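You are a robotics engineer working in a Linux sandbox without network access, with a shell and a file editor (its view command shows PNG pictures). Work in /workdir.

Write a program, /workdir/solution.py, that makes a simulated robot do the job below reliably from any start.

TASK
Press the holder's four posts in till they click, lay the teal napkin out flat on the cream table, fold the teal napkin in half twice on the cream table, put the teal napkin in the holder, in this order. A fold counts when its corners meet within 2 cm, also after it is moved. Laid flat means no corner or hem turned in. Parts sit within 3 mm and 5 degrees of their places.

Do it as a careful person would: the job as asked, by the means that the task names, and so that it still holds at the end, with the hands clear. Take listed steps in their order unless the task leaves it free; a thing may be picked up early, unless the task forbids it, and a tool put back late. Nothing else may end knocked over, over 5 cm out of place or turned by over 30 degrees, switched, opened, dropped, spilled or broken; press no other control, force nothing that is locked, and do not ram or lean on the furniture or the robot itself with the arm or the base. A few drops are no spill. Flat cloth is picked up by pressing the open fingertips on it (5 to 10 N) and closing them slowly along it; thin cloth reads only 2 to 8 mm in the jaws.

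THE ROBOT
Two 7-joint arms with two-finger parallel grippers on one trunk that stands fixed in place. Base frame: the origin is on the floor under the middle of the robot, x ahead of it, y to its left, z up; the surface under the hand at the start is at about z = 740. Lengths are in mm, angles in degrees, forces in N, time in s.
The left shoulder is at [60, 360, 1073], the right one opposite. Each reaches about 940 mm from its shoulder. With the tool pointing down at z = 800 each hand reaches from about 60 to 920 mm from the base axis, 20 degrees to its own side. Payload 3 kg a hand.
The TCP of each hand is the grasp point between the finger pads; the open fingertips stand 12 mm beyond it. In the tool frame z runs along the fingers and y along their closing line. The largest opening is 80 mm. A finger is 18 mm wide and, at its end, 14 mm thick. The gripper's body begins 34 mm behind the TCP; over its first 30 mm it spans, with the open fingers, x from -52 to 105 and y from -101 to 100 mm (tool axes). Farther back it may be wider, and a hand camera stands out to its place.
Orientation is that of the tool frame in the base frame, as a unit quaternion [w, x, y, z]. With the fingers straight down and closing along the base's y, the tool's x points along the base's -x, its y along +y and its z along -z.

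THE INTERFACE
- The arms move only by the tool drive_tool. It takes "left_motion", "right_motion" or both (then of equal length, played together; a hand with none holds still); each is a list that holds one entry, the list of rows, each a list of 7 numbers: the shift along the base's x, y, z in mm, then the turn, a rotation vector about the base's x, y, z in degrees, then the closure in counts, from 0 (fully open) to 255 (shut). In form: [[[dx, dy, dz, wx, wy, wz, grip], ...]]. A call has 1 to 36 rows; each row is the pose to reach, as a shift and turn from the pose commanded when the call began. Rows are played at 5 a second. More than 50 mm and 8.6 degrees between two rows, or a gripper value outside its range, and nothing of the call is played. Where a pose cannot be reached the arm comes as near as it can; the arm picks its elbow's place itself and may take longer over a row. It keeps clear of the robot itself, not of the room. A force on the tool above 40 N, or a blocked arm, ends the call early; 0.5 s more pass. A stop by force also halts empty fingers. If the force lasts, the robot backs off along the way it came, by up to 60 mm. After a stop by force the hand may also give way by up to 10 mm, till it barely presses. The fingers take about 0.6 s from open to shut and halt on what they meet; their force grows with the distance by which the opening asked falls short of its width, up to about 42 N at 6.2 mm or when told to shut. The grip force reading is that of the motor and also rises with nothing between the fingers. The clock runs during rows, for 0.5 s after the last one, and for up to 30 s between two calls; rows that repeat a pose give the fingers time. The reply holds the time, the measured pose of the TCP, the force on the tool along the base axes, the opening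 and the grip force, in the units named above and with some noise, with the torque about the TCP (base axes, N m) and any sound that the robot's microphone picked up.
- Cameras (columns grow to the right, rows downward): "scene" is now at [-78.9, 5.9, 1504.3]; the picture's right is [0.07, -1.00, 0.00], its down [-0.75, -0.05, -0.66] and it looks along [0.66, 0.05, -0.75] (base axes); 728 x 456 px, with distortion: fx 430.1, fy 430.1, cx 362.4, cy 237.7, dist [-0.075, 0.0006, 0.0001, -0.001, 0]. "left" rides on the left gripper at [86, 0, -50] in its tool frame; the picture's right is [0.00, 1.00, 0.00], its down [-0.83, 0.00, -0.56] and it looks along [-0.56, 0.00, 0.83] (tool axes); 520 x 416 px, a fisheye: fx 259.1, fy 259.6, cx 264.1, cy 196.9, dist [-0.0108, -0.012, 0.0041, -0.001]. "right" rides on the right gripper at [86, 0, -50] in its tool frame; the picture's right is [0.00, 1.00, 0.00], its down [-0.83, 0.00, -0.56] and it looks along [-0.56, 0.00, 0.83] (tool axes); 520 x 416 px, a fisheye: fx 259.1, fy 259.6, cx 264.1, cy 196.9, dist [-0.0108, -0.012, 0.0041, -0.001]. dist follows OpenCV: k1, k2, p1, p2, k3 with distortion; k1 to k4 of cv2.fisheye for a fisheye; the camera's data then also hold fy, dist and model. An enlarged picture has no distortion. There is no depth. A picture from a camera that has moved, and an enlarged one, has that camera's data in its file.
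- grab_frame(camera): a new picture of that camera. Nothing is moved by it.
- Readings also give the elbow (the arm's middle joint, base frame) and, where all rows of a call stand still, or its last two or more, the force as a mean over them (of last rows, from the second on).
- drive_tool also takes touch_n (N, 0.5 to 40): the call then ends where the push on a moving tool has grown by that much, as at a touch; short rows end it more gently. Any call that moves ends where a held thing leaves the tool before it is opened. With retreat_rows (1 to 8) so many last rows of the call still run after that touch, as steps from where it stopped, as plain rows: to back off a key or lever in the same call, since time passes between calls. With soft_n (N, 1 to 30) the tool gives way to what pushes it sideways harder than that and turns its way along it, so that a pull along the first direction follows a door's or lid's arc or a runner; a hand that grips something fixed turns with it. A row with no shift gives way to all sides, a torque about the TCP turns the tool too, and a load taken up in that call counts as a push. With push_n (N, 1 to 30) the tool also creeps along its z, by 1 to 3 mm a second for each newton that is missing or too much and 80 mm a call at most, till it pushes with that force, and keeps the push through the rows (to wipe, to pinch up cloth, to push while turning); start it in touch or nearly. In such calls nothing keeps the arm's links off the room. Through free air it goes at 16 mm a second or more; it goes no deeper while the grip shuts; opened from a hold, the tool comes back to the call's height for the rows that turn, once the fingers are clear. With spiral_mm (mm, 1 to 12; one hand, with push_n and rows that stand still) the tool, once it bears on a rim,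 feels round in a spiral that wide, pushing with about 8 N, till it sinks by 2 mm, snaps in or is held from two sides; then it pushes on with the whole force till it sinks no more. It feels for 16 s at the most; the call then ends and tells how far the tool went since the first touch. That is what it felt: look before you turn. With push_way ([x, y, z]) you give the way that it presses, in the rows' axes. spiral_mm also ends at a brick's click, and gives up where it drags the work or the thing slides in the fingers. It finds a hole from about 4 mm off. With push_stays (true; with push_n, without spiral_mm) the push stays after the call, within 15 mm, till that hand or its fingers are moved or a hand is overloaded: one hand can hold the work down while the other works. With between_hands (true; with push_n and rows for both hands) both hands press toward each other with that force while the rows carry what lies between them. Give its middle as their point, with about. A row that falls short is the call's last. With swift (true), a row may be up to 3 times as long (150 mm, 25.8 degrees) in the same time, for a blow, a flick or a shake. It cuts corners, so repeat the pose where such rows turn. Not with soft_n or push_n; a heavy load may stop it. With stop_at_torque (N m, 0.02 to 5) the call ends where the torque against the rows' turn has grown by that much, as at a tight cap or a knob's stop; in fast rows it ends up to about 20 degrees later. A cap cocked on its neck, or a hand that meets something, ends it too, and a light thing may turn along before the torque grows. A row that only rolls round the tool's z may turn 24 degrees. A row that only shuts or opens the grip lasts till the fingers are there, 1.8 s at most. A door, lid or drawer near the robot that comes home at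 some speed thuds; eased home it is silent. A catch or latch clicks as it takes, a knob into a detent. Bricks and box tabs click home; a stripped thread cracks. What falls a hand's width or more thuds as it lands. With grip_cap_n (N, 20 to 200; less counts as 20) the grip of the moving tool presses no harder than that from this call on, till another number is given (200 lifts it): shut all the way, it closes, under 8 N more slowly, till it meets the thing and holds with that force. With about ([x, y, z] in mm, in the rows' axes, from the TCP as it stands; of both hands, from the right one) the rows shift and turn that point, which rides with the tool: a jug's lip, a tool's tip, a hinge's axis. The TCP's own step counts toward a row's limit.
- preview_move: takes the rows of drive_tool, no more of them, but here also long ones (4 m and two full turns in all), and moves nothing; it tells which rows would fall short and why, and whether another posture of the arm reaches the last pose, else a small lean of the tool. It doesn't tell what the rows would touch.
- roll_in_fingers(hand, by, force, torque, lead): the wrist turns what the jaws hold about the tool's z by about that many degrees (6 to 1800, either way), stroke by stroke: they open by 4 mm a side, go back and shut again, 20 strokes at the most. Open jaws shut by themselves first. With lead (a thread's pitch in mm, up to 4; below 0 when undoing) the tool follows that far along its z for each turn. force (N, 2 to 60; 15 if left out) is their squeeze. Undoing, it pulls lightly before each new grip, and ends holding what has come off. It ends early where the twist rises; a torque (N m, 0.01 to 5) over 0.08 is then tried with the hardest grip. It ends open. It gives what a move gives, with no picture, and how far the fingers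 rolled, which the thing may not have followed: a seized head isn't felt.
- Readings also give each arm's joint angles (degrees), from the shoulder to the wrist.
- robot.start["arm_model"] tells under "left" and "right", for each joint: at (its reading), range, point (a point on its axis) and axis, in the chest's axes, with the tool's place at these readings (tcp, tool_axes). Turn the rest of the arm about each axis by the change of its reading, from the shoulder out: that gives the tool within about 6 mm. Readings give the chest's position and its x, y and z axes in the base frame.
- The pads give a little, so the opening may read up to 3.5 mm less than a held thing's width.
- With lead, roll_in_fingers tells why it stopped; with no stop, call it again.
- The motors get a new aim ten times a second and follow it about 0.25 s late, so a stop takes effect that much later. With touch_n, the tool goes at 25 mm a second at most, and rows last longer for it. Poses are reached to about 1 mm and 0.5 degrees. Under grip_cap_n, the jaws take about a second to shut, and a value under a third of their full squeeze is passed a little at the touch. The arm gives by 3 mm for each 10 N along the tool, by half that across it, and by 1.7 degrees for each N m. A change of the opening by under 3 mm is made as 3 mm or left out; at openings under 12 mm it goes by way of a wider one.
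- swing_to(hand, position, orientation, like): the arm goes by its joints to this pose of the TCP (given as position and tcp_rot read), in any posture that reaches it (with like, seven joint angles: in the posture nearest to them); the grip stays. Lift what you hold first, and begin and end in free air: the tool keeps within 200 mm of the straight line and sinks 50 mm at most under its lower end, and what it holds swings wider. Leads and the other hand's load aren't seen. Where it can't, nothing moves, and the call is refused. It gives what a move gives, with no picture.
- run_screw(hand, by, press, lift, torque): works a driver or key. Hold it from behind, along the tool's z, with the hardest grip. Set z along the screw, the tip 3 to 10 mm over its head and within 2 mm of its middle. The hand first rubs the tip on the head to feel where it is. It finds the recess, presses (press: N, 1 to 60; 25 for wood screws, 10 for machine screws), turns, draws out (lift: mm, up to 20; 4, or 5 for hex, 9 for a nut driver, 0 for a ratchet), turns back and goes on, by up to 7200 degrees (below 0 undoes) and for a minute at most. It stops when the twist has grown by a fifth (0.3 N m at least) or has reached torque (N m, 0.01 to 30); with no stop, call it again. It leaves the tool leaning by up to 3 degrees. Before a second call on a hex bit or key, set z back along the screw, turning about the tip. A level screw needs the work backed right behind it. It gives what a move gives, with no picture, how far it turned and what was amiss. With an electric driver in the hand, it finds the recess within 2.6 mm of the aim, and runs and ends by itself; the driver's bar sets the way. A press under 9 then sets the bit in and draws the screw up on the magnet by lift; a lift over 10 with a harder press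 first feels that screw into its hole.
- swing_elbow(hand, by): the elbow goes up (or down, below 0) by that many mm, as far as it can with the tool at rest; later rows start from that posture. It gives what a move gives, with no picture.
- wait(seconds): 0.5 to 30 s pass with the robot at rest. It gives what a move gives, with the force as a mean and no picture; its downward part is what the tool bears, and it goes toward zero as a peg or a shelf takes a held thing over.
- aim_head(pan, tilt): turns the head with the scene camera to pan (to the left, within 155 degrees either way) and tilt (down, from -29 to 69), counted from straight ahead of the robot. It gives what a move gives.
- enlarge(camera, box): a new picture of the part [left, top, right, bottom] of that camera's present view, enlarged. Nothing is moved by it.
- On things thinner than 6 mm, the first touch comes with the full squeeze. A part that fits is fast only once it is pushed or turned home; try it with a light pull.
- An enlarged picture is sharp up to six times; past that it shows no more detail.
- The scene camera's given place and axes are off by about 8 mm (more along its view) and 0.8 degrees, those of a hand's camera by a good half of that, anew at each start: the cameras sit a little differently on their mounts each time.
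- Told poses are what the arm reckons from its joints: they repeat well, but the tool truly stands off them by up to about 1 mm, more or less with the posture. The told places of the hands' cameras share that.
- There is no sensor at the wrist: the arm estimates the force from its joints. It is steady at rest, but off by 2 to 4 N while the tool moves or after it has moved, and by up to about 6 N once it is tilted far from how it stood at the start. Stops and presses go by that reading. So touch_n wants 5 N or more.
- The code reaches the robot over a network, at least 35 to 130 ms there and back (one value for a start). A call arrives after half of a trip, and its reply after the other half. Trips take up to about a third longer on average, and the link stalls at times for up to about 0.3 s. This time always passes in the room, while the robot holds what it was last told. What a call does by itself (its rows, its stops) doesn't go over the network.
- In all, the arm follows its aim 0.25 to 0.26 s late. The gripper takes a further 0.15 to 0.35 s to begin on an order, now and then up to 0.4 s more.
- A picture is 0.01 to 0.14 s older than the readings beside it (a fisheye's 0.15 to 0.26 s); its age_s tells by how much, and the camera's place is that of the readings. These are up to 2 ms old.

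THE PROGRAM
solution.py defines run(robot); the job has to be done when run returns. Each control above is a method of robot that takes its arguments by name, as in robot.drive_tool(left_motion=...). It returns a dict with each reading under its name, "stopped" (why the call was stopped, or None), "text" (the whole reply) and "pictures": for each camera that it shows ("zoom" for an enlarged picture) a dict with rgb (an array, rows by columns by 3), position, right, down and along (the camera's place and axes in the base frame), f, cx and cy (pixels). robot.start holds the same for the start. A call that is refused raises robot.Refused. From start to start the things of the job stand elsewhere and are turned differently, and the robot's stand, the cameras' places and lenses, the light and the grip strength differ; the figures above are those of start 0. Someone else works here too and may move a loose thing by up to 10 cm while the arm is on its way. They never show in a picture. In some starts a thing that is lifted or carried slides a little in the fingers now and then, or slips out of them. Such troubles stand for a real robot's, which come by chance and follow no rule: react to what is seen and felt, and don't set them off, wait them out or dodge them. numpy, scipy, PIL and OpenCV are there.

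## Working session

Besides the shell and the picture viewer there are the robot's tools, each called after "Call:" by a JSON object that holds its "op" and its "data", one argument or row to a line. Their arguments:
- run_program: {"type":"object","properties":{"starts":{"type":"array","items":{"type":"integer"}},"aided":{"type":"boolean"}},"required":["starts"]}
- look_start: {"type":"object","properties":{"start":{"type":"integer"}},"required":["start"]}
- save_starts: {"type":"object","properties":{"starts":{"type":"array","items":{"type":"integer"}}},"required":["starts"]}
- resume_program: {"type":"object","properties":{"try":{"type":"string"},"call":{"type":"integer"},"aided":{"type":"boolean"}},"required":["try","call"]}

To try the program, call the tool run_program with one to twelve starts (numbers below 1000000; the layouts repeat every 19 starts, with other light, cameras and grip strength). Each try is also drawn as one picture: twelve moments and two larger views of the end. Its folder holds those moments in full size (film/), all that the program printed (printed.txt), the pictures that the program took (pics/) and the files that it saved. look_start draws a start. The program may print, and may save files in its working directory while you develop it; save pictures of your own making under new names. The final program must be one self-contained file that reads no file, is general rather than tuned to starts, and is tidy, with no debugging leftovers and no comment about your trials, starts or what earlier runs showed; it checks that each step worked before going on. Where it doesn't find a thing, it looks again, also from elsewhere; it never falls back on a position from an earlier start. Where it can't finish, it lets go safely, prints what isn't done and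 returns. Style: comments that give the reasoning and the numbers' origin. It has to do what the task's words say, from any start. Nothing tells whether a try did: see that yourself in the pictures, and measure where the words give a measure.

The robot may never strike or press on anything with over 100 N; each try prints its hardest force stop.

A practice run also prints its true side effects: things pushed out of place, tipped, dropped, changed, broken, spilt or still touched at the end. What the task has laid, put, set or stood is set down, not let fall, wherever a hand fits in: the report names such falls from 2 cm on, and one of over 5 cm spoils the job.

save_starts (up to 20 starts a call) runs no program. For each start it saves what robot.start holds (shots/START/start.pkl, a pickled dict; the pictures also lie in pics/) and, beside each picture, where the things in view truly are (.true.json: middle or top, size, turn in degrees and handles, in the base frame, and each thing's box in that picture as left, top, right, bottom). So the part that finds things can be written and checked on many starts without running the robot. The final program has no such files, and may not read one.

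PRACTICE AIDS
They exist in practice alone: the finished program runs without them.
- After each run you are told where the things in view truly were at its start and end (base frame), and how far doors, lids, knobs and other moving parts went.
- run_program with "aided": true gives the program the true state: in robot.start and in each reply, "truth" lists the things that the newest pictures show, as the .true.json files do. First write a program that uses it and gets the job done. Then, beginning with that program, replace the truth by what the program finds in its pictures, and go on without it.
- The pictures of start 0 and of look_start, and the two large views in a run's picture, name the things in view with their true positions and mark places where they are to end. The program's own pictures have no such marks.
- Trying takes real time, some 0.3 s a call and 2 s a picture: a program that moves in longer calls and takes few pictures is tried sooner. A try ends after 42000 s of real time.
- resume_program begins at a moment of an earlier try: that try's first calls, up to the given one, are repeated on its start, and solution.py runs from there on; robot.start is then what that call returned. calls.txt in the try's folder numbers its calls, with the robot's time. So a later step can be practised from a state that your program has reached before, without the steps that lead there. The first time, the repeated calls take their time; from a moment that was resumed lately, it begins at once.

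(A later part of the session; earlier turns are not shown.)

```bash
cd /workdir && cat src/f_cloth.py
```

```text
# ---- Handling cloth ----

PINCH_JAWS = 44.0           # narrower jaws raise no ridge in a cloth this stiff
PINCH_PUSH = 7.0            # the task gives 5 to 10 N
HEM_INSET, HEM_FOOT = 4.0, 11.0     # a hem is held so far in from it, with so much beyond the outer finger
LAYER = 0.67                # the cloth's thickness
HOLDING = (0.9, 9.0)        # one layer reads about 1.8 in the jaws and four 4.5; empty ones up to 0.7
ARM_GAP = 185.0             # arms that come closer dodge each other, the left elbow toward the wall
TOUCH_Z = TABLE_Z + TIP     # the TCP with the fingertips on the table
OVER_POSTS = 835.0          # the TCP with the fingertips 10 mm over a post
# A brush, as (way out from a corner's tip, fingertips over the table): high enough to turn a
# standing flap of 16 mm over by its tip, and then down on that flap.
BRUSH = ((-40, 6), (-12, 9), (12, 9), (12, 1))
GLIDE_GAP, GLIDE_JAWS, GLIDE_PUSH = 240.0, 60.0, 5.0    # four fingertips in a row then span most of the napkin


class Pinch:
    """Where open jaws come down on the cloth, and the angle across which they close; if `free`, others will do.

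    The hand shifts by `sweep` as they close; at half the jaws' width one finger stands still and the other rakes.
    If that one is on the bare table, `step` is the thickness of the cloth under the first.
    A pinch that has to be exact names the `corner` (place, way inward, way along) by which it is set.
    Of its `tilts`, those near `tilt` are the best.
    """

    def __init__(self, place, angle, jaws=PINCH_JAWS, sweep=(0.0, 0.0), free=False, step=0.0, corner=None,
                 tilts=(0, 6, -6, 12, -15, 22, -28), tilt=0):
        self.place, self.angle, self.jaws, self.free, self.tilt = np.array(place), angle, jaws, free, tilt
        self.sweep, self.step, self.corner, self.tilts = np.array(sweep), step, corner, tilts

    def roll(self, opening):
        """The lean that keeps both fingertips down at that opening."""
        return math.degrees(self.step / (max(opening, 12.0) + FINGER[1])) * unit(self.sweep)


def hem_pinch(corner, inward, along):
    """Rakes a single corner along its hem, so that no more than a short foot is left beyond the fingers."""
    return Pinch(corner + HEM_INSET * inward + (PINCH_JAWS / 2 + HEM_FOOT) * along, angle_of(inward),
                 sweep=PINCH_JAWS / 2 * along, corner=(corner, inward, along))


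def edge_pinch(corner, inward, along):
    """Pushes the edge of four layers up against a finger that pins them; a pinch on top would take only one."""
    jaws = 66.0     # a shorter span would not buckle
    return Pinch(corner + (jaws / 2 - 6) * inward + 17 * along, angle_of(along), jaws, jaws / 2 * inward,
                 step=4 * LAYER, corner=(corner, inward, along), tilts=range(-5, 21, 5))


def arm_gap(poses):
    """The least distance between the middles of two arms, from above the hands to the elbows."""
    def line(hand, pose):
        wrist, z = wrist_of(hand, pose), pose.rot[:, 2]
        joints = np.array([pose.p - 150 * z, pose.p - WRIST_BACK * z, wrist, elbow_of(hand, wrist)])
        return np.linspace(joints[:-1], joints[1:], 12).reshape(-1, 3)

    return spatial.distance.cdist(*itertools.starmap(line, poses.items())).min() if len(poses) == 2 else np.inf


class Hold:
    """The hands that hold the cloth, moving as one body. Its angle is square to the line between them;
    a single hand turns and leans with its arm."""

    def __init__(self, poses):
        places = [poses[hand].p[:2] for hand in HANDS if hand in poses]
        self.middle, self.gap = np.mean(places, 0), dist(places[0], places[-1])
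        self.angle = wrap(angle_of(places[0] - places[-1]) - 90) if self.gap else bearing(*poses, self.middle)
        self.yaws = {hand: pose.yaw - self.angle for hand, pose in poses.items()}
        # Hands that stand close keep their lean along that line, which holds their wrists apart.
        self.splays = {hand: pose.lean @ heading(self.angle + 90) if 0 < self.gap < 220 else 0.0 for hand, pose in poses.items()}

    def poses(self, middle, z, angle=0.0, prefer=0.0):
        """The hands' poses there, leaning along that angle as nearly as preferred as their reach allows; or None."""
        angle = angle if self.gap else bearing(*self.yaws, middle)
        ahead = heading(angle)
        places = {hand: middle + SIDE[hand] * self.gap / 2 * left_of(ahead) for hand in self.yaws}
        # Where a wrist runs out of turn, it twists the cloth a little.
        yaws = {hand: np.clip(np.clip(yaw + angle, *(bearing(hand, places[hand]) + 0.99 * np.array(ROLL_RANGE[hand]))),
                              yaw + angle - 20, yaw + angle + 20) for hand, yaw in self.yaws.items()}
        # The right hand may lean back some more, to keep its wrist off the left forearm.
        for lean, duck in itertools.product((0, 8, -8, 16, -16, 24, -24, 32, -32, 40, -40, 48, 56),
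                                            (0, 8, 16, 24) if self.gap and angle < -20 else (0,)):
            poses = {hand: Pose(at(places[hand], z), yaws[hand],
                                (prefer + lean - duck * (hand == "right")) * ahead + self.splays[hand] * left_of(ahead))
                     for hand in places}
            if all(reaches(hand, pose) for hand, pose in poses.items()) and arm_gap(poses) >= ARM_GAP:
                return poses
        return None

    def lift_way(self, middle, z, angle=0.0):
        """Up by 200 mm at the most, and on in an even turn to that place."""
        low = min(z, TOUCH_Z + 200)
        return [self.poses(self.middle + t * (middle - self.middle), low + t * (z - low),
                           self.angle + t * (angle - self.angle)) for t in np.linspace(0, 1, 5)]


def shifted(poses, shifts):
    """The hands' poses, each shifted level. Hands that stand close keep their gap, or the arms would dodge each other."""
    hold = Hold(poses)
    if 0 < hold.gap < 175:
        line = left_of(heading(hold.angle))
        mean = np.mean([shift @ line for shift in shifts.values()])
        shifts = {hand: shift + (mean - shift @ line) * line for hand, shift in shifts.items()}
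    return {hand: pose.moved(at(shifts[hand], 0)) for hand, pose in poses.items()}


class Hands:
    """Pinches, carries and lets go of the napkin."""

    def __init__(self, room):
        self.room, self.rig = room, room.rig
        self.pinches = {}
        self.raked = {}     # to which side of its heading each hand has raked: 1, -1, or 0 for a plain pinch

    # -- planning --

    @staticmethod
    def apart(poses):
        """Whether the hands' bodies keep 8 mm between them, and the arms as much as the robot wants."""
        if arm_gap(poses) < ARM_GAP:
            return False
        body = np.vstack([np.reshape(np.meshgrid(*map(np.linspace, low, high, (4, 9, 3))), (3, -1)).T
                          for low, high in HAND_BOXES])
        return all(np.linalg.norm(own - np.clip(own, low, high), axis=1).min() > 8
                   for own in ((one.p + body @ one.rot.T - other.p) @ other.rot
                               for one, other in itertools.permutations(poses.values(), 2))
                   for low, high in HAND_BOXES)

    def passable(self, way):
        """Whether shut hands may stand at each of a list of {hand: pose}."""
        return all(way) and all(all(self.room.clear(hand, pose, 0.0) for hand, pose in poses.items()) and self.apart(poses)
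                                for poses in way)

    def stances(self, hand, pinch):
        """(cost, pose) of the best ways in which a hand can make that pinch."""
        out = []
        for turn in np.arange(-360, 361, 22.5 if pinch.free else 180):
            yaw = wrap(pinch.angle, 180) + turn
            poses = (tilted(at(pinch.place, self.room.level_at(pinch.place) + dip(tilt)), yaw, tilt) for tilt in pinch.tilts)
            # With the wrist nearly straight the arm misjudges its push, by as much as 60 N.
            poses = (pose for pose in poses if self.room.clear(hand, pose, pinch.jaws)
                     and wrist_bend(hand, pose) > (24 if pinch.free else 18))
            out += [(0.3 * abs(wrap(turn, 90)) + abs(pose.tilt - pinch.tilt) ** 1.1 + 0.1 * abs(yaw - bearing(hand, pinch.place))
                     + 20 * (wrist_bend(hand, pose) < 24), pose)
                    for pose in itertools.islice(poses, 1 if pinch.free else None)]
        return sorted(out, key=lambda option: option[0])[:7 if pinch.free else None]

    def approach(self, poses):
        """The way to over those poses; the wrists do their turning while the hands are still far apart."""
        def between(hand, along, turned):
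            start, end = self.rig.pose(hand), poses[hand].at_height(TRAVEL_Z + 30)
            turn = start.blend(end, turned)
            return Pose(start.blend(end, along).p, turn.yaw, turn.lean)

        return [{hand: between(hand, *shares) for hand in poses} for shares in ((0.3, 0.5), (0.6, 1), (1, 1))]

    def plan(self, pinches, route):
        """The best poses for {hand: pinch} from which `route` finds the hold a clear way; or None."""
        options = itertools.product(*(self.stances(hand, pinch) for hand, pinch in pinches.items()))
        previews = 0
        for option in sorted(options, key=lambda option: sum(cost for cost, _ in option)):
            poses = {hand: pose for hand, (_, pose) in zip(pinches, option)}
            way = self.apart(poses) and route(Hold(poses))
            if way and self.passable(way):
                if self.rig.can_follow(self.approach(poses) + [poses] + way):
                    return poses
                previews += 1
                if previews == 3:
                    break
        return None

    # -- moving --

    def holds(self, hand):
        return HOLDING[0] < self.rig.width(hand) < HOLDING[1]

    def poses(self, hands=None):
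        return {hand: self.rig.pose(hand) for hand in hands or self.pinches}

    def shift(self, by, hands=None, **options):
        return self.rig.go({hand: pose.moved(by) for hand, pose in self.poses(hands).items()}, **options)

    def untwist(self):
        """Rows twist the left arm bit by bit, which would send its elbow to the wall once the hand is drawn in."""
        if "left" in self.pinches and self.rig.now["left_joint angles"][2] < -8:
            self.room.untwist(9.0)

    def hover(self, pinches, poses):
        """Takes the open hands to over their poses; False if they didn't get there."""
        self.pinches = dict(pinches)
        jaws = max(pinch.jaws for pinch in pinches.values())
        way = self.approach(poses)
        self.rig.follow({h: [stop[h] for stop in way] + [pose.at_height(TRAVEL_Z)] for h, pose in poses.items()},
                        speed=225, opening=jaws, rest=1)
        self.untwist()
        return all(dist(self.rig.pose(h).p, pose.at_height(TRAVEL_Z).p) < 8 for h, pose in poses.items())

    def descend(self, poses, jaws=None):
        """Comes down to those poses; from a post's height on by touch, since things may have been moved."""
        self.rig.go({h: pose.at_height(max(min(self.rig.pose(h).p[2], OVER_POSTS), pose.p[2] + 20)) for h, pose in poses.items()},
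                    speed=150, opening=jaws)
        self.rig.go(poses, speed=40, touch_n=12)

    def press(self, force, hands):
        """Lets the hands creep down till they push with that force."""
        for _ in range(5):
            self.rig.play({h: [(self.rig.pose(h), self.rig.opening[h])] * 5 for h in hands}, push_n=force, push_way=STRAIGHT_DOWN)
            if min(self.rig.force(hand)[2] for hand in hands) > 0.7 * force:
                break

    def work_jaws(self, opening, shifts, push=0.0):
        """Takes the jaws evenly to an opening while each hand of {hand: shift} shifts level, with that push if any.

        A fingertip that moves on the bare table may judder, which reads as a push and ends the call; then it goes on.
        """
        starts, done = {hand: self.rig.opening[hand] for hand in shifts}, dict.fromkeys(shifts, 0.0)

        def row(hand, pose, t):
            gaps = [starts[hand] + share * (opening - starts[hand]) for share in (done[hand], t)]
            roll = self.pinches[hand].roll(min(gaps)) - self.pinches[hand].roll(gaps[0])
            return Pose(pose.p + at((t - done[hand]) * shifts[hand], 0), pose.yaw, pose.lean + roll), gaps[1]

        for _ in range(5):
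            rows = max(2, round(10 * (1 - min(done.values()))))
            steps = {h: [row(h, pose, t) for t in [*np.linspace(done[h], 1, rows + 1)[1:], 1, 1]]
                     for h, pose in self.poses(shifts).items()}
            if not self.rig.play(steps, **(dict(push_n=push, push_way=STRAIGHT_DOWN) if push else {}))["stopped"]:
                break
            for hand in shifts:
                done[hand] = np.clip((self.rig.width(hand) - starts[hand]) / (opening - starts[hand]), 0, 1)
                self.rig.opening[hand] = self.rig.width(hand) if self.rig.width(hand) > 12 else opening
            if push:
                self.press(push, shifts)

    def pinch(self, poses, jaws=None):
        """From above, presses the fingers on the cloth, closes them and lifts a little; True if all hold."""
        pinches = {hand: self.pinches[hand] for hand in poses}
        self.raked.update({h: round(unit(pinches[h].sweep) @ heading(pose.yaw + 90)) for h, pose in poses.items()})
        self.descend({h: Pose(pose.p + 10 * UP, pose.yaw, pose.lean + pinches[h].roll(pinches[h].jaws))
                      for h, pose in poses.items()}, jaws)
        l0 = [self.rig.pose(h).lean for h in poses]  # DEV
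        self.press(PINCH_PUSH, poses)
        off = [np.r_[self.rig.pose(h).p[2] - poses[h].p[2], self.rig.pose(h).lean - l] for h, l in zip(poses, l0)]; f = [self.rig.force(h)[2] for h in poses]  # DEV
        self.work_jaws(0.0, {h: pinch.sweep for h, pinch in pinches.items()}, PINCH_PUSH)
        self.rig.go({h: Pose(self.rig.pose(h).p + 20 * UP, pose.yaw, pose.lean) for h, pose in poses.items()}, speed=60)
        log("  pinch", *poses.values(), "off", *off, "F", np.array(f), "w", [self.rig.width(h) for h in poses], "t", self.rig.now["time_s"])  # DEV
        return all(map(self.holds, poses))

    def carry(self, way, speed, rest=1):
        """Takes the hands through a list of {hand: pose}; True if they get to its end and still hold.

        A call also ends early where a part of the cloth slips or an elbow has to dodge, so it goes on from there.
        """
        way = list(filter(None, way))
        for _ in range(4 if way else 0):
            way = [self.poses()] + way
            reply = self.rig.follow({h: [poses[h] for poses in way[1:]] for h in self.pinches}, speed, rest=rest)
            now = self.poses()
            if all(dist(now[h].p, way[-1][h].p) < 8 for h in now) or not all(map(self.holds, now)):
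                if not all(map(self.holds, now)): log("  lost", now, [self.rig.width(h) for h in now])  # DEV
                return all(map(self.holds, now))
            log("  short", now, [l for l in reply["text"].splitlines() if "out of reach" in l])  # DEV
            leg = np.argmin([sum(dist(a[h].p, now[h].p) + dist(now[h].p, b[h].p) - dist(a[h].p, b[h].p) for h in now)
                             for a, b in zip(way, way[1:])])
            if "blocked" in str(reply["stopped"]) or max(np.linalg.norm(self.rig.force(hand)) for hand in now) > 25:
                self.rig.go({h: pose.blend(way[leg][h], 40 / max(dist(pose.p, way[leg][h].p), 40)) for h, pose in now.items()})
                self.room.mind_elbow("left")
                break
            way = way[leg + 1:]
        return False

    def fling(self, way):
        """Comes to rest at the first of a list of {hand: pose} and goes through the others in one row each."""
        if not (all(way) and self.carry(way[:1], 150, rest=6)):
            return False
        rows = {hand: [pose] for hand, pose in self.poses().items()}
        for (hand, poses), (last, stop) in itertools.product(rows.items(), zip(way, way[1:])):
            turn = math.hypot(stop[hand].yaw - poses[-1].yaw, dist(stop[hand].lean, poses[-1].lean))
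            turned = poses[-1].blend(stop[hand], 22 / max(turn, 22))       # a swift row may turn by 25 degrees
            poses.append(Pose(poses[-1].p + stop[hand].p - last[hand].p, turned.yaw, turned.lean))
        t = self.rig.now["time_s"]  # DEV
        self.rig.play({hand: [(pose, 0.0) for pose in poses[1:]] for hand, poses in rows.items()}, swift=True)
        log("  fling", round(self.rig.now["time_s"] - t, 1), Hold(way[0]).middle, [round(dist(self.rig.pose(h).p, way[-1][h].p)) for h in rows])  # DEV
        return all(map(self.holds, rows))

    def draw_taut(self, most, ease):
        """Parts the hands slowly till the cloth pulls, and eases off, or till they are `most` apart."""
        hold = Hold(self.poses())

        def part(by, **options):
            way = at(left_of(heading(hold.angle)) * by / 2, 0)
            return self.rig.go({h: pose.moved(SIDE[h] * way) for h, pose in self.poses().items()}, **options)

        if len(self.pinches) == 2 and hold.gap < most and part(most - hold.gap, speed=14, touch_n=6)["stopped"]:
            f = [self.rig.force(h)[1] for h in HANDS]  # DEV
            part(-ease, speed=40)
            log("  taut", round(hold.gap), round(Hold(self.poses()).gap), np.array(f), np.array([self.rig.force(h)[1] for h in HANDS]))  # DEV

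    def set_down(self):
        """Where a carry has ended early, one hand keeps the cloth and takes it down to the middle of the lane."""
        high = [h for h, pose in self.poses().items() if self.holds(h) and pose.p[2] > self.room.level_at(pose.p) + TIP + 40]
        if high:
            hand = max(high, key=HANDS.index)
            log("  set down", self.poses())  # DEV
            if self.pinches.pop(OTHER[hand], None):
                self.rig.set_jaws([OTHER[hand]], PINCH_JAWS)
                self.room.park([OTHER[hand]])
            spot = np.array([self.room.table[0] - 20, self.room.lane])
            goal = self.room.pose_at(hand, at(within_reach(hand, spot, 730.0), OVER_POSTS))
            self.room.travel(hand, goal, TOUCH_Z + 250, speed=150)
            self.descend({hand: goal.at_height(self.room.level_at(goal.p) + TIP + 14)})

    def rise(self):
        self.shift(40 * UP, speed=70)
        self.rig.go({h: pose.at_height(max(pose.p[2], TRAVEL_Z + 55)) for h, pose in self.poses().items()})

    def let_go(self, way=-1):
        """Opens the jaws and rises. After a rake the finger that stood still does so again; with `way` 1, the other."""
        self.set_down()
        jaws = min(FULL_OPEN, 14 + max(pinch.jaws for pinch in self.pinches.values()))
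        self.work_jaws(jaws, {h: way * self.raked[h] * jaws / 2 * heading(pose.yaw + 90) for h, pose in self.poses().items()})
        self.rise()

    def iron_out(self):
        """From 30 mm up, lays a held hem down and draws its corners out under the outer fingers.

        The hands come down inward, so the feet beyond the fingers trail and cannot tuck under.
        """
        line = left_of(heading(Hold(self.poses()).angle))
        self.rig.go({h: Pose(at(pose.p[:2] - SIDE[h] * 12 * line, TOUCH_Z + 6), pose.yaw, pose.lean)
                     for h, pose in self.poses().items()}, speed=40)
        self.press(4.0, HANDS)
        probe(self, "down")  # DEV
        jaws = PINCH_JAWS + HEM_FOOT + 3
        self.work_jaws(jaws, {h: SIDE[h] * (12 + jaws / 2) * line for h in HANDS}, 4.0)
        self.rise()

    def heap_aside(self, outline, avoid):
        """Lifts the napkin by a pinch near its middle, but off the places to avoid, and heaps it on open table."""
        spot = self.room.open_spot(130.0)

        def route(hold):
            return [hold.poses(place, TOUCH_Z + z) for place, z in
                    ((hold.middle, 150), (hold.middle, 350), (spot - [50, 0], 350), (spot, 150), (spot + [40, 0], 25))]

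        places = [place for place in Chart(outline.middle, 120.0, 20.0).grid(0)[..., :2].reshape(-1, 2)
                  if outline.depth(place) > 20 and all(dist(place, other) > 45 for other in avoid)]
        for place, hand in itertools.product(sorted(places, key=lambda place: dist(place, outline.middle)), HANDS):
            pinches = {hand: Pinch(place, 0, 56.0, free=True)}
            poses = self.plan(pinches, route)
            if poses:
                if self.hover(pinches, poses) and self.pinch(poses):
                    self.carry(route(Hold(self.poses())), 120)
                return self.let_go()

    def glide_way(self, stops):
        """The list of {hand: pose} as the middle between the hands goes through those (x, y, angle); or None."""
        stops, ways = np.vstack([np.linspace(a, b, 4) for a, b in zip(stops, stops[1:])]), []
        for hand in HANDS:
            options = ([tilted(at(placed((0, SIDE[hand] * GLIDE_GAP / 2), stop), TABLE_Z + dip(tilt)), stop[2], tilt) for stop in stops]
                       for tilt in (0, -8, 8, -16, 16, -24, -30))
            ways.append(next((way for way in options if all(
                self.room.clear(hand, pose, GLIDE_JAWS) and wrist_bend(hand, pose) > 22 for pose in way)), []))
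        return [dict(zip(HANDS, poses)) for poses in zip(*ways)] or None

    def glide(self, way):
        """From just above, presses the open fingers on the lying cloth and slides it along that way; this leaves no crease."""
        self.rig.go({hand: pose.moved(40 * UP) for hand, pose in way[0].items()}, speed=150)
        self.descend({hand: pose.moved(10 * UP) for hand, pose in way[0].items()})
        self.press(GLIDE_PUSH, HANDS)
        self.rig.follow({hand: [poses[hand].at_height(pose.p[2]) for poses in way[1:]] for hand, pose in self.poses().items()},
                        speed=55, rest=2, push_n=GLIDE_PUSH, push_way=STRAIGHT_DOWN)
        log("  glide", *self.poses().values(), [round(dist(self.rig.pose(h).p, way[-1][h].p)) for h in HANDS], *(self.rig.force(h) for h in HANDS))  # DEV
        self.shift(40 * UP, speed=100)

    def stroke(self, place, out):
        """(hand, pose to look from, poses of a brush outward over a corner); or None.

        The camera stands over the cloth, since from outside a flap that stands up would look like the point.
        """
        strokes = []
        for hand, tilt, turn in itertools.product(HANDS, (0, 12, -15, 22, -28), range(-180, 181, 15)):
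            yaw = bearing(hand, place) + turn
            cost = abs(tilt) + 0.05 * abs(turn) - 10 * SIDE[hand] * out[1] - 60 * min(heading(yaw) @ out, 0.3)
            strokes.append((cost, hand, yaw, tilt))
        for _, hand, yaw, tilt in sorted(strokes):
            way = [tilted(at(place + step * out, TABLE_Z + dip(tilt) + gap), yaw, tilt) for step, gap in BRUSH]
            lookout = tilted(at(place - 70 * out + (50 - 2.8 * tilt) * heading(yaw), TRAVEL_Z), yaw, tilt)
            if (all(self.room.clear(hand, pose, 0.0) for pose in (way[0], way[-1], lookout))
                    and all(reaches(hand, pose.at_height(TRAVEL_Z + 55)) for pose in (way[0], lookout))):
                return hand, lookout, way
        return None

    def brush(self, hand, way):
        """Makes that stroke with shut fingers, and rests on the corner, since a crease gives slowly."""
        self.descend({hand: way[0]}, 0.0)
        self.rig.follow({hand: way[1:]}, speed=25, rest=8, touch_n=12)
        self.shift(25 * UP, [hand], speed=80)
```

```bash
cd /workdir && sed -n 246,258p src/g_napkin.py && cat src/e_shape.py && cat src/h_main.py && cat src/zdev.py
```

```text
            return repeats - move[0] - 0.6 * self.chance.random()

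        return sorted(moves, key=rank)

    def spread(self, outline, grip, pinches, way):
        """Takes the napkin up by those pinches, draws it taut and lays it down; False if no way is found."""
        hands, lane, high = self.hands, self.room.lane, TOUCH_Z + LAYS[grip][1] + 35
        # A single tip is drawn aslant, so that it and the corner that trails each come to lie on one hand's side.
        ahead, middle = heading(130) if grip == "tip" else way * heading(0), np.array([600.0, lane])

        def end(hold):
            if way < 0:
                return np.array([self.hem_x + 20 * (grip != "hem"), lane + 160 * (grip == "tip")])
# ---- Making out the napkin ----

NAPKIN = 372.0      # its side; pale lines part it into four by four cells
CELL = 84.0         # the teal of a cell
LINE = 9.0          # the pale line on two sides of each cell; so two hems have a pale border and two have none


class Tip:
    """A point of the outline: its place, the way out from it, its opening angle, and how far round it lies."""

    def __init__(self, place, out, opening, along):
        self.place, self.out, self.opening, self.along = place, out, opening, along
        self.true = False   # whether it is one of the napkin's own corners
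    def __repr__(self): return f"{'C' if self.true else 't'}{self.place.astype(int)}"  # DEV


def teal_in(view, cream, grid):
    """Which points of a grid the view shows as teal: over about half of the napkin's own tint."""
    tint = view.sample(grid, tints(view, cream))[..., 0] * seen(view, grid)
    return tint < (min(-0.15, 0.45 * np.median(tint[tint < -0.15])) if np.any(tint < -0.15) else -0.15)


class Outline:
    """The napkin as one view shows it, taken to lie at one height."""

    def __init__(self, view, cream, table, level=TABLE_Z + 2):
        chart = self.chart = Chart(table, np.array([360.0, 510.0]), 1.5)
        self.view, self.cream, self.level = view, cream, level
        self.teal = teal_in(view, cream, chart.grid(level)) & chart.mask(placed(rectangle(*TABLE_SIZE), table))
        # Closing by 14 mm bridges the pale lines.
        size = 2 * round(7 / chart.step) + 1
        whole = cv2.morphologyEx(self.teal.astype(np.uint8), cv2.MORPH_CLOSE,
                                 cv2.getStructuringElement(cv2.MORPH_ELLIPSE, (size, size)))
        contours = cv2.findContours(whole, cv2.RETR_EXTERNAL, cv2.CHAIN_APPROX_NONE)[0]
        contour = max(contours, key=cv2.contourArea, default=np.zeros((1, 1, 2), np.int32))
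        self.area = cv2.contourArea(contour) * chart.step ** 2
        self.found = self.area > CELL ** 2
        if self.found:
            points = ndimage.gaussian_filter1d(chart.places(contour[:, 0]), 1.0, axis=0, mode="wrap")
            way = np.r_[0, np.cumsum(np.linalg.norm(np.roll(points, -1, 0) - points, axis=1))]
            marks = np.arange(0, way[-1], 2.0)
            self.points = np.transpose([np.interp(marks, way[:-1], column, period=way[-1]) for column in points.T])
            self.mask, self.girth = chart.mask(self.points), way[-1]
            self.middle = chart.places(np.argwhere(self.mask).mean(0)[::-1])
            self.tips = self.find_tips()
            self.mark_corners()
            middle, sides, angle = cv2.minAreaRect(self.points.astype(np.float32))
            self.box = np.array([*middle, wrap(angle + 90 * (sides[0] < sides[1]), 180)])    # along its length
            self.length, self.width = max(sides), min(sides)
            self.fill = self.area / np.prod(sides)

    def find_tips(self):
        """The outline's points, judged over 40 mm to each side."""
        back, ahead = np.roll(self.points, 20, 0) - self.points, np.roll(self.points, -20, 0) - self.points
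        back, ahead = (v / np.linalg.norm(v, axis=1, keepdims=True) for v in (back, ahead))
        turn = np.degrees(np.arctan2(ahead[:, 0] * back[:, 1] - ahead[:, 1] * back[:, 0], np.sum(ahead * back, 1)))
        opening = (turn * np.sign(cv2.contourArea(self.points.astype(np.float32), True))) % 360
        sharp = (opening == ndimage.minimum_filter1d(opening, 25, mode="wrap")) & (opening < 150)
        return [Tip(self.points[i], unit(-back[i] - ahead[i]), opening[i], 2.0 * i) for i in np.flatnonzero(sharp)]

    def mark_corners(self):
        """A true corner is the tip of a whole cell; a fold cuts its cells short."""
        labels = ndimage.label(ndimage.binary_erosion(self.teal & self.mask))[0]
        # Each patch as a share of a cell; the erosion takes 0.07 off it.
        shares = np.r_[0, np.bincount(labels.ravel())[1:]] * (self.chart.step / CELL) ** 2
        self.shares, self.cells = ndimage.maximum_filter((shares * (shares < 1.15))[labels], 9), -np.sort(-np.r_[shares, np.zeros(16)])
        for label in np.flatnonzero((shares > 0.55) & (shares < 1.25)):
            cell = self.chart.places(np.argwhere(labels == label)[:, ::-1]).astype(np.float32)
            box = cv2.minAreaRect(cell)
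            fill = len(cell) * self.chart.step ** 2 / np.prod(box[1])
            if fill < 0.72 or min(box[1]) < 0.7 * CELL or max(box[1]) > 1.2 * CELL:
                continue
            for tip in self.tips:
                for vertex in cv2.boxPoints(box):
                    out = unit(vertex - box[0])
                    if dist(vertex, tip.place) < 17 and tip.opening < 120 and out @ tip.out > 0.9:
                        tip.true, tip.out = True, out

    def wholeness(self, a, b):
        """The least share of a cell along the side from a to b: about 0.9 where that is a hem lying flat."""
        inward = unit(left_of(b - a))
        places = np.linspace(a, b, 9)[1::2] + 45 * np.sign(inward @ (self.middle - a)) * inward
        return ndimage.map_coordinates(self.shares, self.chart.cells(places).T[::-1], order=0).min()

    def quarter_share(self, place, out):
        """The least share of a cell among the four at a corner."""
        places = placed(list(itertools.product((-45, -130), repeat=2)), (*place, angle_of(out) - 45))
        return ndimage.map_coordinates(self.shares, self.chart.cells(places).T[::-1], order=0).min()

    def corners(self):
        """The tips that lie outermost along its box's diagonals, each with that diagonal: near right, far right and so on."""
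        ways = [heading(wrap(self.box[2], 90) + turn) for turn in (-135, -45, 45, 135)]
        return [(max(self.tips, key=lambda tip: tip.place @ out), out) for out in ways]

    def depth(self, place):
        """How far inside the outline a place lies."""
        return cv2.pointPolygonTest(self.points.astype(np.float32), (float(place[0]), float(place[1])), True)

    def side(self, angle):
        """The way out from the box's side that faces nearest to that angle, and how far out that side lies."""
        turn = 90 * round((angle - self.box[2]) / 90)
        return heading(self.box[2] + turn), (self.width if turn % 180 else self.length) / 2

    def shift_to(self, view, cream, place):
        """How far a closer view puts the cloth round that place from here, and how well the two then agree."""
        patch, wide = Chart(place, 90.0, 1.5), Chart(place, 111.0, 1.5)
        grid = patch.grid(self.level)
        close = (teal_in(view, cream, grid) - 0.5) * seen(view, grid)
        cells = self.chart.cells(wide.grid(0)).astype(np.float32)
        own = cv2.remap(self.teal.astype(np.float32), cells[..., 0], cells[..., 1], cv2.INTER_LINEAR) - 0.5
        _, best, _, cell = cv2.minMaxLoc(cv2.matchTemplate(own, close.astype(np.float32), cv2.TM_CCORR))
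        return patch.origin - wide.places(cell), best / max(np.sum(close ** 2), 1.0)


def cloth_in(view, cream, grid):
    """Which points of a grid, in steps of 0.5 mm, show the napkin with its pale border."""
    teal = teal_in(view, cream, grid)
    tint, gap = view.sample(grid, tints(view, cream))[..., 0], ndimage.distance_transform_edt(~teal) * 0.5
    table = ((gap > 14) & (gap < 26) & seen(view, grid)).astype(np.float32)
    # The border is bluer than the table beside it by 0.06 and more; in a shadow both are redder.
    beside = cv2.GaussianBlur(tint * table, (0, 0), 24) / np.maximum(cv2.GaussianBlur(table, (0, 0), 24), 1e-3)
    return ndimage.binary_opening(teal | (tint < beside - 0.04) & (gap < 12) & seen(view, grid), iterations=3)


def level_grid(origin, ahead, across, rows, columns):
    """Points on a lying cloth, in steps of 0.5 mm over those two ranges."""
    grid = origin + np.arange(*rows, 0.5)[:, None, None] * ahead + np.arange(*columns, 0.5)[:, None] * across
    return np.dstack([grid, np.full(grid.shape[:2], TABLE_Z + 2)])


def find_tip(view, cream, place, out):
    """The cloth's outermost point near a place, and its width 14 mm behind that; or None."""
    grid = level_grid(place, out, left_of(out), (-70, 70), (-70, 70))
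    cloth = cloth_in(view, cream, grid)
    end = max(np.flatnonzero(cloth.sum(1) > 2), default=0)
    if not 28 <= end < len(cloth) - 1 or not cloth[end - 6].any():
        return None
    return grid[end - 6][cloth[end - 6]].mean(0)[:2] + 3 * out, cloth[end - 28].sum() * 0.5


def edge_points(cloth, visible, lines):
    """(line, first point with cloth) for those lines of a grid on which bare table is seen before it."""
    lines = lines[lines < len(cloth)]
    first = cloth[lines].argmax(1)
    return np.c_[lines, first][(first > 20) & visible[lines, first - 20]]


def find_edge(view, cream, guess, inward):
    """How far inward of a guess the cloth's edge lies; or None."""
    grid = level_grid(guess, left_of(inward), inward, (-35, 35), (-45, 45))
    points = edge_points(cloth_in(view, cream, grid), seen(view, grid), np.arange(0, len(grid), 4))
    return np.median(points[:, 1]) / 2 - 45 if len(points) > 12 else None


def find_corner(view, cream, guess, ahead, across, reach, length=110.0):
    """Where a hem meets a side within `reach` of a guess, and the way that hem runs; or None.

    The cloth lies `ahead` of the hem and `across` from the side. So much of the hem's length is used.
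    """
    grid = level_grid(guess, ahead, across, (-reach - 25, reach + 70), (-reach - 25, reach + length))
    cloth, visible = cloth_in(view, cream, grid), seen(view, grid)
    hem = edge_points(cloth.T, visible.T, int(2 * (2 * reach + 25)) + np.arange(0, 120, 4))
    if len(hem) < 8:
        return None
    side = edge_points(cloth, visible, int(np.median(hem[:, 1])) + np.arange(24, 100, 4))
    if len(side) < 8:
        return None
    column = np.median(side[:, 1])
    hem = edge_points(cloth.T, visible.T, int(column) + np.arange(20, int(2 * length), 4))
    if len(hem) < 20:
        return None
    slope = stats.theilslopes(hem[:, 1], hem[:, 0])[0]
    row = np.median(hem[:, 1] - slope * (hem[:, 0] - column))
    column += slope * (np.median(side[:, 0]) - row)
    return grid[0, 0, :2] + (row * ahead + column * across) / 2, unit(across + slope * ahead)
# ---- The job ----

def run(robot):
    room = Room(robot)
    left_to_do = ["posts pressed in", "napkin laid flat, folded twice and put in the holder"]
    try:
        if not (room.survey() or room.survey()):
            raise Trouble("the holder's holes could not be made out")
        Posts(room).run()
        left_to_do.pop(0)
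        log("posts done", room.rig.now["time_s"])  # DEV
        Napkin(room).run()
        left_to_do.pop(0)
    except Trouble as trouble:
        print(f"Not done: {'; '.join(left_to_do)} ({trouble}).")
    if room.home is not None:
        room.slide_holder(room.home)
    room.park()
    Napkin(room).see("end", HOLDER_Z + 6)  # DEV
SAVED=[]
def nap(rig):
    t=rig.now.get('truth') or []; t=t['things'] if isinstance(t,dict) else t
    return next((x for x in t if x['name']=='teal napkin'),None)
def corners(rig):
    n=nap(rig); return None if n is None else np.array(n['own_corners'])
def keep(room,tag,v,camera='scene'):
    SAVED.append(dict(tag=tag,camera=camera,picture=dict(v.picture,rgb=cv2.imencode('.jpg',v.rgb,[cv2.IMWRITE_JPEG_QUALITY,95,cv2.IMWRITE_JPEG_SAMPLING_FACTOR,cv2.IMWRITE_JPEG_SAMPLING_FACTOR_444])[1]),t=room.rig.now['time_s'],mount=room.rig.mount[camera],cream=room.cream[camera],truth=nap(room.rig),table=room.table,holder=room.holder,block=room.block))
def dump_state(room):
    pickle.dump(dict(mount=room.rig.mount,cream=room.cream,table=room.table,holder=room.holder,block=room.block,home=room.home,lane=room.lane,seated=room.seated),open('state.pkl','wb'))
def restore(room):
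    import base64
    s=pickle.loads(base64.b64decode(STATE)); room.rig.mount.update(s.pop('mount')); room.__dict__.update(s); dump_state(room)
def told(rig):
    n=nap(rig)
    if n is None: return ''
    C=np.array(n['own_corners']); d=lambda i,j: round(dist(C[i],C[j]))
    return f"| open {n['lies_open']} top {n['top_z']:.0f} hems {d(0,1)} {d(1,2)} {d(2,3)} {d(3,0)} diag {d(0,2)} {d(1,3)} z {C[:,2].astype(int)}"
def centring(rig,poses,ahead,offset):
    C=corners(rig)
    if C is None: return ''
    C=C[:,:2]; s=C@ahead; lo,hi=C[s<s.mean()],C[s>=s.mean()]; a=left_of(ahead); out=[]
    for h,p in poses.items():
        f=lambda S: np.interp(p.p[:2]@a,*zip(*sorted((c@a,c@ahead) for c in S))) if np.ptp(S@a)>100 else (S@ahead).mean()
        out.append(round(float(p.p[:2]@ahead-(f(lo)+f(hi))/2),1))
    return out,'border ok' if (C[0]-C.mean(0))@offset>0 else 'BORDER WRONG'
HOLDERS=np.array([[604, -82], [653, -169], [452, -187], [489, -148], [570, -197], [602, -277], [557, -118], [490, -12], [662, -166], [627, -216], [660, -147], [669, -214], [530, -87], [694, -195], [519, -75], [468, -175], [546, -122], [789, -148], [729, -228]])
def K(room): return int(np.argmin(np.linalg.norm(HOLDERS-room.home[:2],axis=1)))
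def corner_truth(rig,view,place):
    C=corners(rig)
    if C is None: return ''
    k=int(np.argmin(np.linalg.norm(C[:,:2]-place,axis=1))); out=unit(C[k,:2]-C[:,:2].mean(0))
    return f"c{k} out {(C[k,:2]-place)@out:.0f} z {C[k,2]-740:.0f}"
def near_truth(rig,place,ahead,across):
    C=corners(rig)
    if C is None: return ''
    return [(k,round((c[:2]-place)@ahead),round((c[:2]-place)@across)) for k,c in enumerate(C) if dist(c[:2],place)<45 and c[2]<770]
def probe(H,tag):
    rig=H.rig
    if 'truth' not in rig.now: return
    for h in H.pinches: keep(H.room,tag,rig.look(h),h)
    C=corners(rig)
    if C is None: return
    hold=Hold(H.poses()); F=np.array([at(heading(hold.angle),0),at(heading(hold.angle+90),0),UP]); h=next(iter(H.pinches))
    log('  @'+tag,round(hold.gap),[rig.width(h) for h in H.pinches],[(F@(c-rig.pose(h).p)).round().astype(int).tolist() for c in C])
def gaps(rig,tag,ahead):
    rig.look('scene'); C=corners(rig)
    if C is None: return
    F=np.array([at(ahead,0),at(left_of(ahead),0),UP]); base=C[np.argmin(C[:,2])]
    log('  #'+tag,'max',round(max(dist(a,b) for a in C for b in C)),[(F@(c-base)).round().astype(int).tolist() for c in C])
def top_view(n,outline,tag):
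    room=n.room; h='right'; yaw=bearing(h,outline.box[:2])
    room.travel(h,Pose(at(outline.box[:2]-10*heading(yaw),1000),yaw,-12*heading(yaw)) if dist(outline.box[:2],SHOULDER[h][:2])<650 else Pose(at(outline.box[:2]-20*heading(yaw),1000),yaw),rest=1)
    keep(room,'top_'+tag,room.look(h),h); room.park()
```

```bash
cd /workdir && cat src/a_core.py
```

```text
import itertools
import math

import cv2
import numpy as np
from scipy import ndimage, optimize, spatial, stats
from scipy.spatial.transform import Rotation
import time, pickle, json  # DEV
np.set_printoptions(precision=1, suppress=True, linewidth=200)  # DEV
CAP = 1e9  # DEV
def log(*a): open("log.txt", "a").write(" ".join(str(x) for x in a) + "\n")  # DEV

# Lengths are in mm, angles in degrees, forces in N; places are in the base frame.

# ---- The robot, from its description ----
HANDS = ("left", "right")
OTHER = {"left": "right", "right": "left"}
SIDE = {"left": 1.0, "right": -1.0}
SHOULDER = {"left": np.array([60.0, 360.0, 1073.0]), "right": np.array([60.0, -360.0, 1073.0])}
DOWN = np.diag([-1.0, 1.0, -1.0])   # fingers down, hand camera toward the robot
UP = np.array([0.0, 0.0, 1.0])
FULL_OPEN = 80.0
TIP = 12.0                          # the fingertips stand this far beyond the TCP
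FINGER = (18.0, 14.0)               # a fingertip's width and thickness
WRIST_BACK, WRIST_OFF = 207.0, 88.0  # the wrist's middle from the TCP (arm model)
UPPER_ARM, FOREARM = 327.0, 393.0   # (arm model)
ELBOW_MAX_Y = 388.0                 # the elbow bulges by 95 mm, and the wall on the left may stand at 515
ARM_MAX, ARM_MIN = 690.0, 245.0     # shoulder to wrist: 719 stretched, 225 folded, less a margin
ROLL_RANGE = {"left": (-195.0, 105.0), "right": (-105.0, 195.0)}  # last joint, less 14 degrees
MAX_ROWS = 36

TABLE_Z = 740.0


class Trouble(Exception):
    """A step has failed in a way that trying again does not mend."""


# ---- Geometry ----

def unit(v):
    v = np.asarray(v, float)
    return v / max(np.linalg.norm(v), 1e-9)


def heading(deg):
    """The level unit vector at that angle from the base's x."""
    return np.array([math.cos(math.radians(deg)), math.sin(math.radians(deg))])


def angle_of(v):
    return math.degrees(math.atan2(v[1], v[0]))


def wrap(deg, period=360.0):
    return (deg + period / 2) % period - period / 2


def left_of(v):
    return np.array([-v[1], v[0]])


def at(xy, z):
    return np.array([xy[0], xy[1], z], float)


def dist(a, b):
    return float(np.linalg.norm(np.asarray(a, float) - np.asarray(b, float)))


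def placed(points, pose):
    """Points of a thing's own plane in the base frame; its pose is (x, y, angle)."""
    u = heading(pose[2])
    return np.asarray(pose[:2]) + np.asarray(points, float) @ np.array([u, left_of(u)])


def own_places(points, pose):
    """The other way round: places of the base frame in a thing's own plane."""
    return placed(np.asarray(points)[..., :2] - pose[:2], (0, 0, -pose[2]))


def rectangle(length, width):
    return np.array([[-1, -1], [1, -1], [1, 1], [-1, 1]]) * [length / 2, width / 2]


class Pose:
    """A tool pose: the TCP, a yaw about the vertical and a lean.

    At yaw 0 the hand camera looks along +x and the jaws close along y. The
    lean is a level vector: the fingers point that way by its length in degrees.
    Blending these numbers never winds the wrist the long way round.
    """

    def __init__(self, p, yaw=0.0, lean=(0.0, 0.0)):
        self.p, self.yaw, self.lean = np.array(p, float), float(yaw), np.array(lean, float)

    @property
    def rot(self):
        swing, turn = (cv2.Rodrigues(np.radians(v))[0] for v in ([self.lean[1], -self.lean[0], 0], [0, 0, self.yaw]))
        return swing @ turn @ DOWN

    def moved(self, shift):
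        return Pose(self.p + shift, self.yaw, self.lean)

    @property
    def tilt(self):
        return float(self.lean @ heading(self.yaw))

    def at_height(self, z):
        return Pose(at(self.p, z), self.yaw, self.lean)

    def blend(self, other, t):
        return Pose(self.p + t * (other.p - self.p), self.yaw + t * (other.yaw - self.yaw),
                    self.lean + t * (other.lean - self.lean))
    def __repr__(self): return f"<{self.p} yaw {self.yaw:.0f} lean {self.lean}>"  # DEV


def tilted(p, yaw, tilt):
    """A pose tilted about the jaws' closing line, so both fingertips stay level; above 0 the camera dips."""
    return Pose(p, yaw, tilt * heading(yaw))


def dip(tilt):
    """How far under the TCP a tilted finger's lowest edge lies."""
    return TIP * math.cos(math.radians(tilt)) + FINGER[0] / 2 * math.sin(math.radians(abs(tilt)))


def bearing(hand, p):
    """The direction from that hand's shoulder to a place."""
    return angle_of(np.asarray(p)[:2] - SHOULDER[hand][:2])


def wrist_of(hand, pose):
    z = pose.rot[:, 2]
    flange = pose.p - WRIST_BACK * z
    # The wrist's middle lies beside the tool's axis, toward the forearm, which comes from above.
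    back = SHOULDER[hand] + 150.0 * UP - flange
    return flange + WRIST_OFF * unit(back - (back @ z) * z)


def elbow_of(hand, wrist):
    """The elbow stands in the arm's upright plane; a hand drawn in sends it back and outward."""
    arm = wrist - SHOULDER[hand]
    length = np.linalg.norm(arm)
    rise = math.asin(arm[2] / length) + math.acos((UPPER_ARM ** 2 + length ** 2 - FOREARM ** 2) / (2 * UPPER_ARM * length))
    return SHOULDER[hand] + UPPER_ARM * at(math.cos(rise) * unit(arm[:2]), math.sin(rise))


def reaches(hand, pose, spare=0.0):
    """Whether the arm gets there with its last joint in range and its elbow off the wall on the left."""
    wrist, (low, high) = wrist_of(hand, pose), ROLL_RANGE[hand]
    if not (ARM_MIN + spare <= dist(wrist, SHOULDER[hand]) <= ARM_MAX - spare and low <= pose.yaw - bearing(hand, pose.p) <= high):
        return False
    # With the hand high and drawn in, the arm also swivels its elbow outward, by up to 50 mm.
    return hand == "right" or (elbow_of(hand, wrist)[1] < max(ELBOW_MAX_Y, wrist[1])
                               and dist(pose.p[:2], SHOULDER[hand][:2]) > np.interp(pose.p[2], (880, 900, 1000), (0, 300, 360)))


def wrist_bend(hand, pose):
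    """The angle between forearm and fingers at a pose within reach."""
    wrist = wrist_of(hand, pose)
    return math.degrees(math.acos(unit(wrist - elbow_of(hand, wrist)) @ pose.rot[:, 2]))


# ---- Cameras ----

class View:
    """A picture with its camera's place, corrected by a mount error (turn, shift in its axes)."""

    def __init__(self, picture, error=np.zeros(6)):
        self.picture, self.rgb = picture, picture["rgb"]
        told = np.array([picture["right"], picture["down"], picture["along"]], float).T
        told = Rotation.from_matrix(told).as_matrix()
        self.axes = told @ Rotation.from_rotvec(error[:3], degrees=True).as_matrix()
        self.eye = np.asarray(picture["position"], float) + told @ error[3:]
        self.focal = np.array([picture["f"], picture.get("fy", picture["f"])])
        self.middle = np.array([picture["cx"], picture["cy"]])
        self.size = np.array(self.rgb.shape[1::-1])

    def project(self, points):
        """The pixels of points (any shape ending in 3)."""
        c = (np.asarray(points, float) - self.eye) @ self.axes
        k, model = self.picture.get("dist"), self.picture.get("model")
        if model == "fisheye":
            r = np.maximum(np.hypot(c[..., 0], c[..., 1]), 1e-9)
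            t = np.arctan2(r, c[..., 2])
            bent = t * (1 + k[0] * t ** 2 + k[1] * t ** 4 + k[2] * t ** 6 + k[3] * t ** 8)
            xy = c[..., :2] * (np.where(t < 1.5, bent, 9.0) / r)[..., None]
        else:
            xy = c[..., :2] / np.maximum(c[..., 2:], 1.0)
            if model == "radial":
                x, y = np.clip(xy[..., 0], -1.5, 1.5), np.clip(xy[..., 1], -1.5, 1.5)
                r2 = x * x + y * y
                gain = 1 + k[0] * r2 + k[1] * r2 ** 2 + k[4] * r2 ** 3
                xy = np.stack([x * gain + 2 * k[2] * x * y + k[3] * (r2 + 2 * x * x),
                               y * gain + k[2] * (r2 + 2 * y * y) + 2 * k[3] * x * y], -1)
        return xy * self.focal + self.middle

    def rays(self, pixels):
        """Unit directions in the base frame through pixels (n by 2)."""
        xy = (np.asarray(pixels, float).reshape(-1, 1, 2) - self.middle) / self.focal
        k, model = self.picture.get("dist"), self.picture.get("model")
        if model == "fisheye":
            xy = cv2.fisheye.undistortPoints(xy, np.eye(3), np.asarray(k, float))
        elif model == "radial":
            xy = cv2.undistortPoints(xy, np.eye(3), np.asarray(k, float))
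        d = np.c_[xy.reshape(-1, 2), np.ones(len(xy))] @ self.axes.T
        return d / np.linalg.norm(d, axis=1, keepdims=True)

    def on_level(self, pixels, z):
        """Where the rays through pixels meet the level plane at height z (n by 2)."""
        d = self.rays(pixels)
        return (self.eye + d * ((z - self.eye[2]) / np.minimum(d[:, 2], -1e-3))[:, None])[:, :2]

    def sample(self, points, image=None):
        """The picture's values at points (rows by columns by 3); 0 outside the picture."""
        uv = self.project(points).astype(np.float32)
        return cv2.remap(self.rgb if image is None else image, uv[..., 0], uv[..., 1], cv2.INTER_LINEAR)


class Chart:
    """A level map seen from above, with x up and y to the left, `step` mm to a cell."""

    def __init__(self, centre, half, step):
        self.step = step
        self.origin = np.asarray(centre[:2], float) + half
        self.shape = tuple(np.round(np.ones(2) * 2 * half / step).astype(int) + 1)

    def places(self, cells):
        return self.origin - np.asarray(cells, float)[..., ::-1] * self.step

    def cells(self, places):
        """(column, row) of places."""
        return ((self.origin - np.asarray(places, float)[..., :2]) / self.step)[..., ::-1]

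    def grid(self, z):
        rows, cols = np.indices(self.shape)
        return np.dstack([self.places(np.dstack([cols, rows])), np.full(self.shape, float(z))])

    def mask(self, polygon):
        out = np.zeros(self.shape, np.uint8)
        cv2.fillPoly(out, [np.round(self.cells(polygon) * 16).astype(np.int32)], 1, shift=4)
        return out > 0


# ---- The robot's calls ----

class Rig:
    """Keeps the latest readings and turns poses into rows."""

    def __init__(self, robot):
        self.robot = robot
        self.now = dict(robot.start)
        self.opening = {h: self.width(h) if self.width(h) > 16 else 0.0 for h in HANDS}
        self.mount = {c: np.zeros(6) for c in ("scene",) + HANDS}
        self.clicks = 0

    def note(self, reply):
        self.now.update(reply)
        self.clicks += "snap" in str(reply.get("heard"))
        if reply.get("heard"): log("      heard", reply["heard"], self.now["time_s"])  # DEV
        if self.now["left_elbow"][1] > 410: log("      ELBOW", self.now["left_elbow"], self.pose("left"), self.now["left_joint angles"])  # DEV
        if self.now["time_s"] > CAP: raise SystemError("cap")  # DEV
        return reply

    def width(self, hand):
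        return self.now[hand + "_width"]

    def force(self, hand):
        return np.array(self.now[hand + "_wrist_force"], float)

    def rot(self, hand):
        w, x, y, z = self.now[hand + "_tcp_rot"]
        return Rotation.from_quat([x, y, z, w]).as_matrix()

    def pose(self, hand):
        rot, p = self.rot(hand), self.now[hand + "_position"]
        z = rot[:, 2]
        lean = unit(z[:2]) * math.degrees(math.acos(np.clip(-z[2], -1, 1)))
        yaw = angle_of((Pose(p, 0.0, lean).rot @ DOWN).T @ -rot[:, 0])
        middle = bearing(hand, p) + np.mean(ROLL_RANGE[hand])
        return Pose(p, middle + wrap(yaw - middle), lean)

    @staticmethod
    def rows(start, steps):
        """The rows for [(pose, opening), ...] from a start; their turns run on past half a turn."""
        rows, last = [], np.zeros(3)
        for pose, opening in steps:
            turn = Rotation.from_matrix(pose.rot @ start.rot.T).as_rotvec(degrees=True)
            last = min(turn, turn - 360 * unit(turn), key=lambda option: dist(option, last))
            rows.append([*map(float, pose.p - start.p), *map(float, last),
                         int(np.clip(round(255 * (1 - opening / FULL_OPEN)), 0, 255))])
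        return rows

    def can_follow(self, way):
        """Whether the robot's own preview finds a list of {hand: pose} within reach and clear of itself."""
        motions = {hand + "_motion": [self.rows(self.pose(hand), [(poses[hand], 0) for poses in way])]
                   for hand in way[0]}
        try:
            text = self.robot.preview_move(**motions)["text"]
        except self.robot.Refused:
            log("      preview refused")  # DEV
            return False
        if "fall short" in text: log("      preview", text.replace("\n", " | ")[:200])  # DEV
        return "fall short" not in text

    def play(self, steps, **options):
        """Plays {hand: [(pose, opening), ...]}; a stop ends it."""
        starts = {hand: self.pose(hand) for hand in steps}
        for first in range(0, len(next(iter(steps.values()))), MAX_ROWS):
            motions = {}
            for hand in steps:
                part = steps[hand][first:first + MAX_ROWS]
                motions[hand + "_motion"] = [self.rows(starts[hand], part)]
                starts[hand], self.opening[hand] = part[-1]
            reply = self.note(self.robot.drive_tool(**motions, **options))
            if reply["stopped"]:
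                log("      stop:", reply["stopped"][:110], {h: self.pose(h) for h in steps})  # DEV
                break
        return reply

    def follow(self, ways, speed=200.0, opening=None, rest=0, **options):
        """Takes the hands through {hand: [poses]} together, starting and ending gently."""
        ways = {h: [self.pose(h)] + list(w) for h, w in ways.items()}
        legs = len(next(iter(ways.values()))) - 1
        # Each leg's length in rows: five rows a second, at most 45 mm and 7.5 degrees a row.
        spans = [max(max(dist(w[i].p, w[i + 1].p) / min(speed / 5, 45.0),
                         math.hypot(w[i + 1].yaw - w[i].yaw, dist(w[i].lean, w[i + 1].lean)) / 7.0, 1e-3)
                     for w in ways.values()) for i in range(legs)]
        marks = np.r_[0.0, np.cumsum(spans)]
        count = math.ceil(marks[-1]) + (1 if marks[-1] > 1.5 else 0)
        steps = np.ones(count)
        steps[[0, -1]] = 0.5
        times = np.interp(np.cumsum(steps) / steps.sum() * marks[-1], marks, np.arange(legs + 1))
        rows = {}
        for hand, way in ways.items():
            gap = self.opening[hand] if opening is None else opening
            poses = [way[min(int(t), legs - 1)].blend(way[min(int(t), legs - 1) + 1], t - min(int(t), legs - 1))
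                     for t in times]
            rows[hand] = [(pose, gap) for pose in poses + poses[-1:] * rest]
        return self.play(rows, **options)

    def go(self, goals, **options):
        return self.follow({h: [pose] for h, pose in goals.items()}, **options)

    def set_jaws(self, hands, opening, rows=1, rest=2, **options):
        """Takes the jaws to that opening in so many rows, with the hands at rest."""
        return self.play({h: [(self.pose(h), w) for w in [*np.linspace(self.opening[h], opening, rows + 1)[1:]] + [opening] * rest]
                          for h in hands}, **options)

    def swing(self, hand, pose, joints):
        """Goes to a pose by the joints, to the posture nearest to those angles; by rows if that is refused."""
        x, y, z, w = map(float, Rotation.from_matrix(pose.rot).as_quat())
        try:
            self.note(self.robot.swing_to(hand=hand, position=pose.p.tolist(), orientation=[w, x, y, z],
                                          like=[float(angle) for angle in joints]))
        except self.robot.Refused:
            log("      swing refused")  # DEV
            self.go({hand: pose})

    def wait(self, seconds):
        return self.note(self.robot.wait(seconds=seconds))

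    def look(self, camera):
        picture = self.note(self.robot.grab_frame(camera=camera))["pictures"][camera]
        return View(picture, self.mount[camera])

    def enlarge(self, view, points):
        """The part of the head's present view that holds these points, enlarged."""
        pixels = view.project(points)
        box = np.r_[np.maximum(pixels.min(0), 0), np.minimum(pixels.max(0), view.size - 1)]
        reply = self.note(self.robot.enlarge(camera="scene", box=[int(v) for v in box]))
        return View(reply["pictures"]["zoom"], self.mount["scene"])
# DEV<


def devtruth(rig, name):
    t = rig.now.get("truth") or []
    t = t["things"] if isinstance(t, dict) else t
    return [(x.get("centre"), x.get("tilt"), x.get("yaw")) if "own_corners" not in x else (np.array(x["own_corners"]).astype(int).tolist(), x["lies_open"], x["top_z"]) for x in t if x["name"] == name]
# DEV>
```

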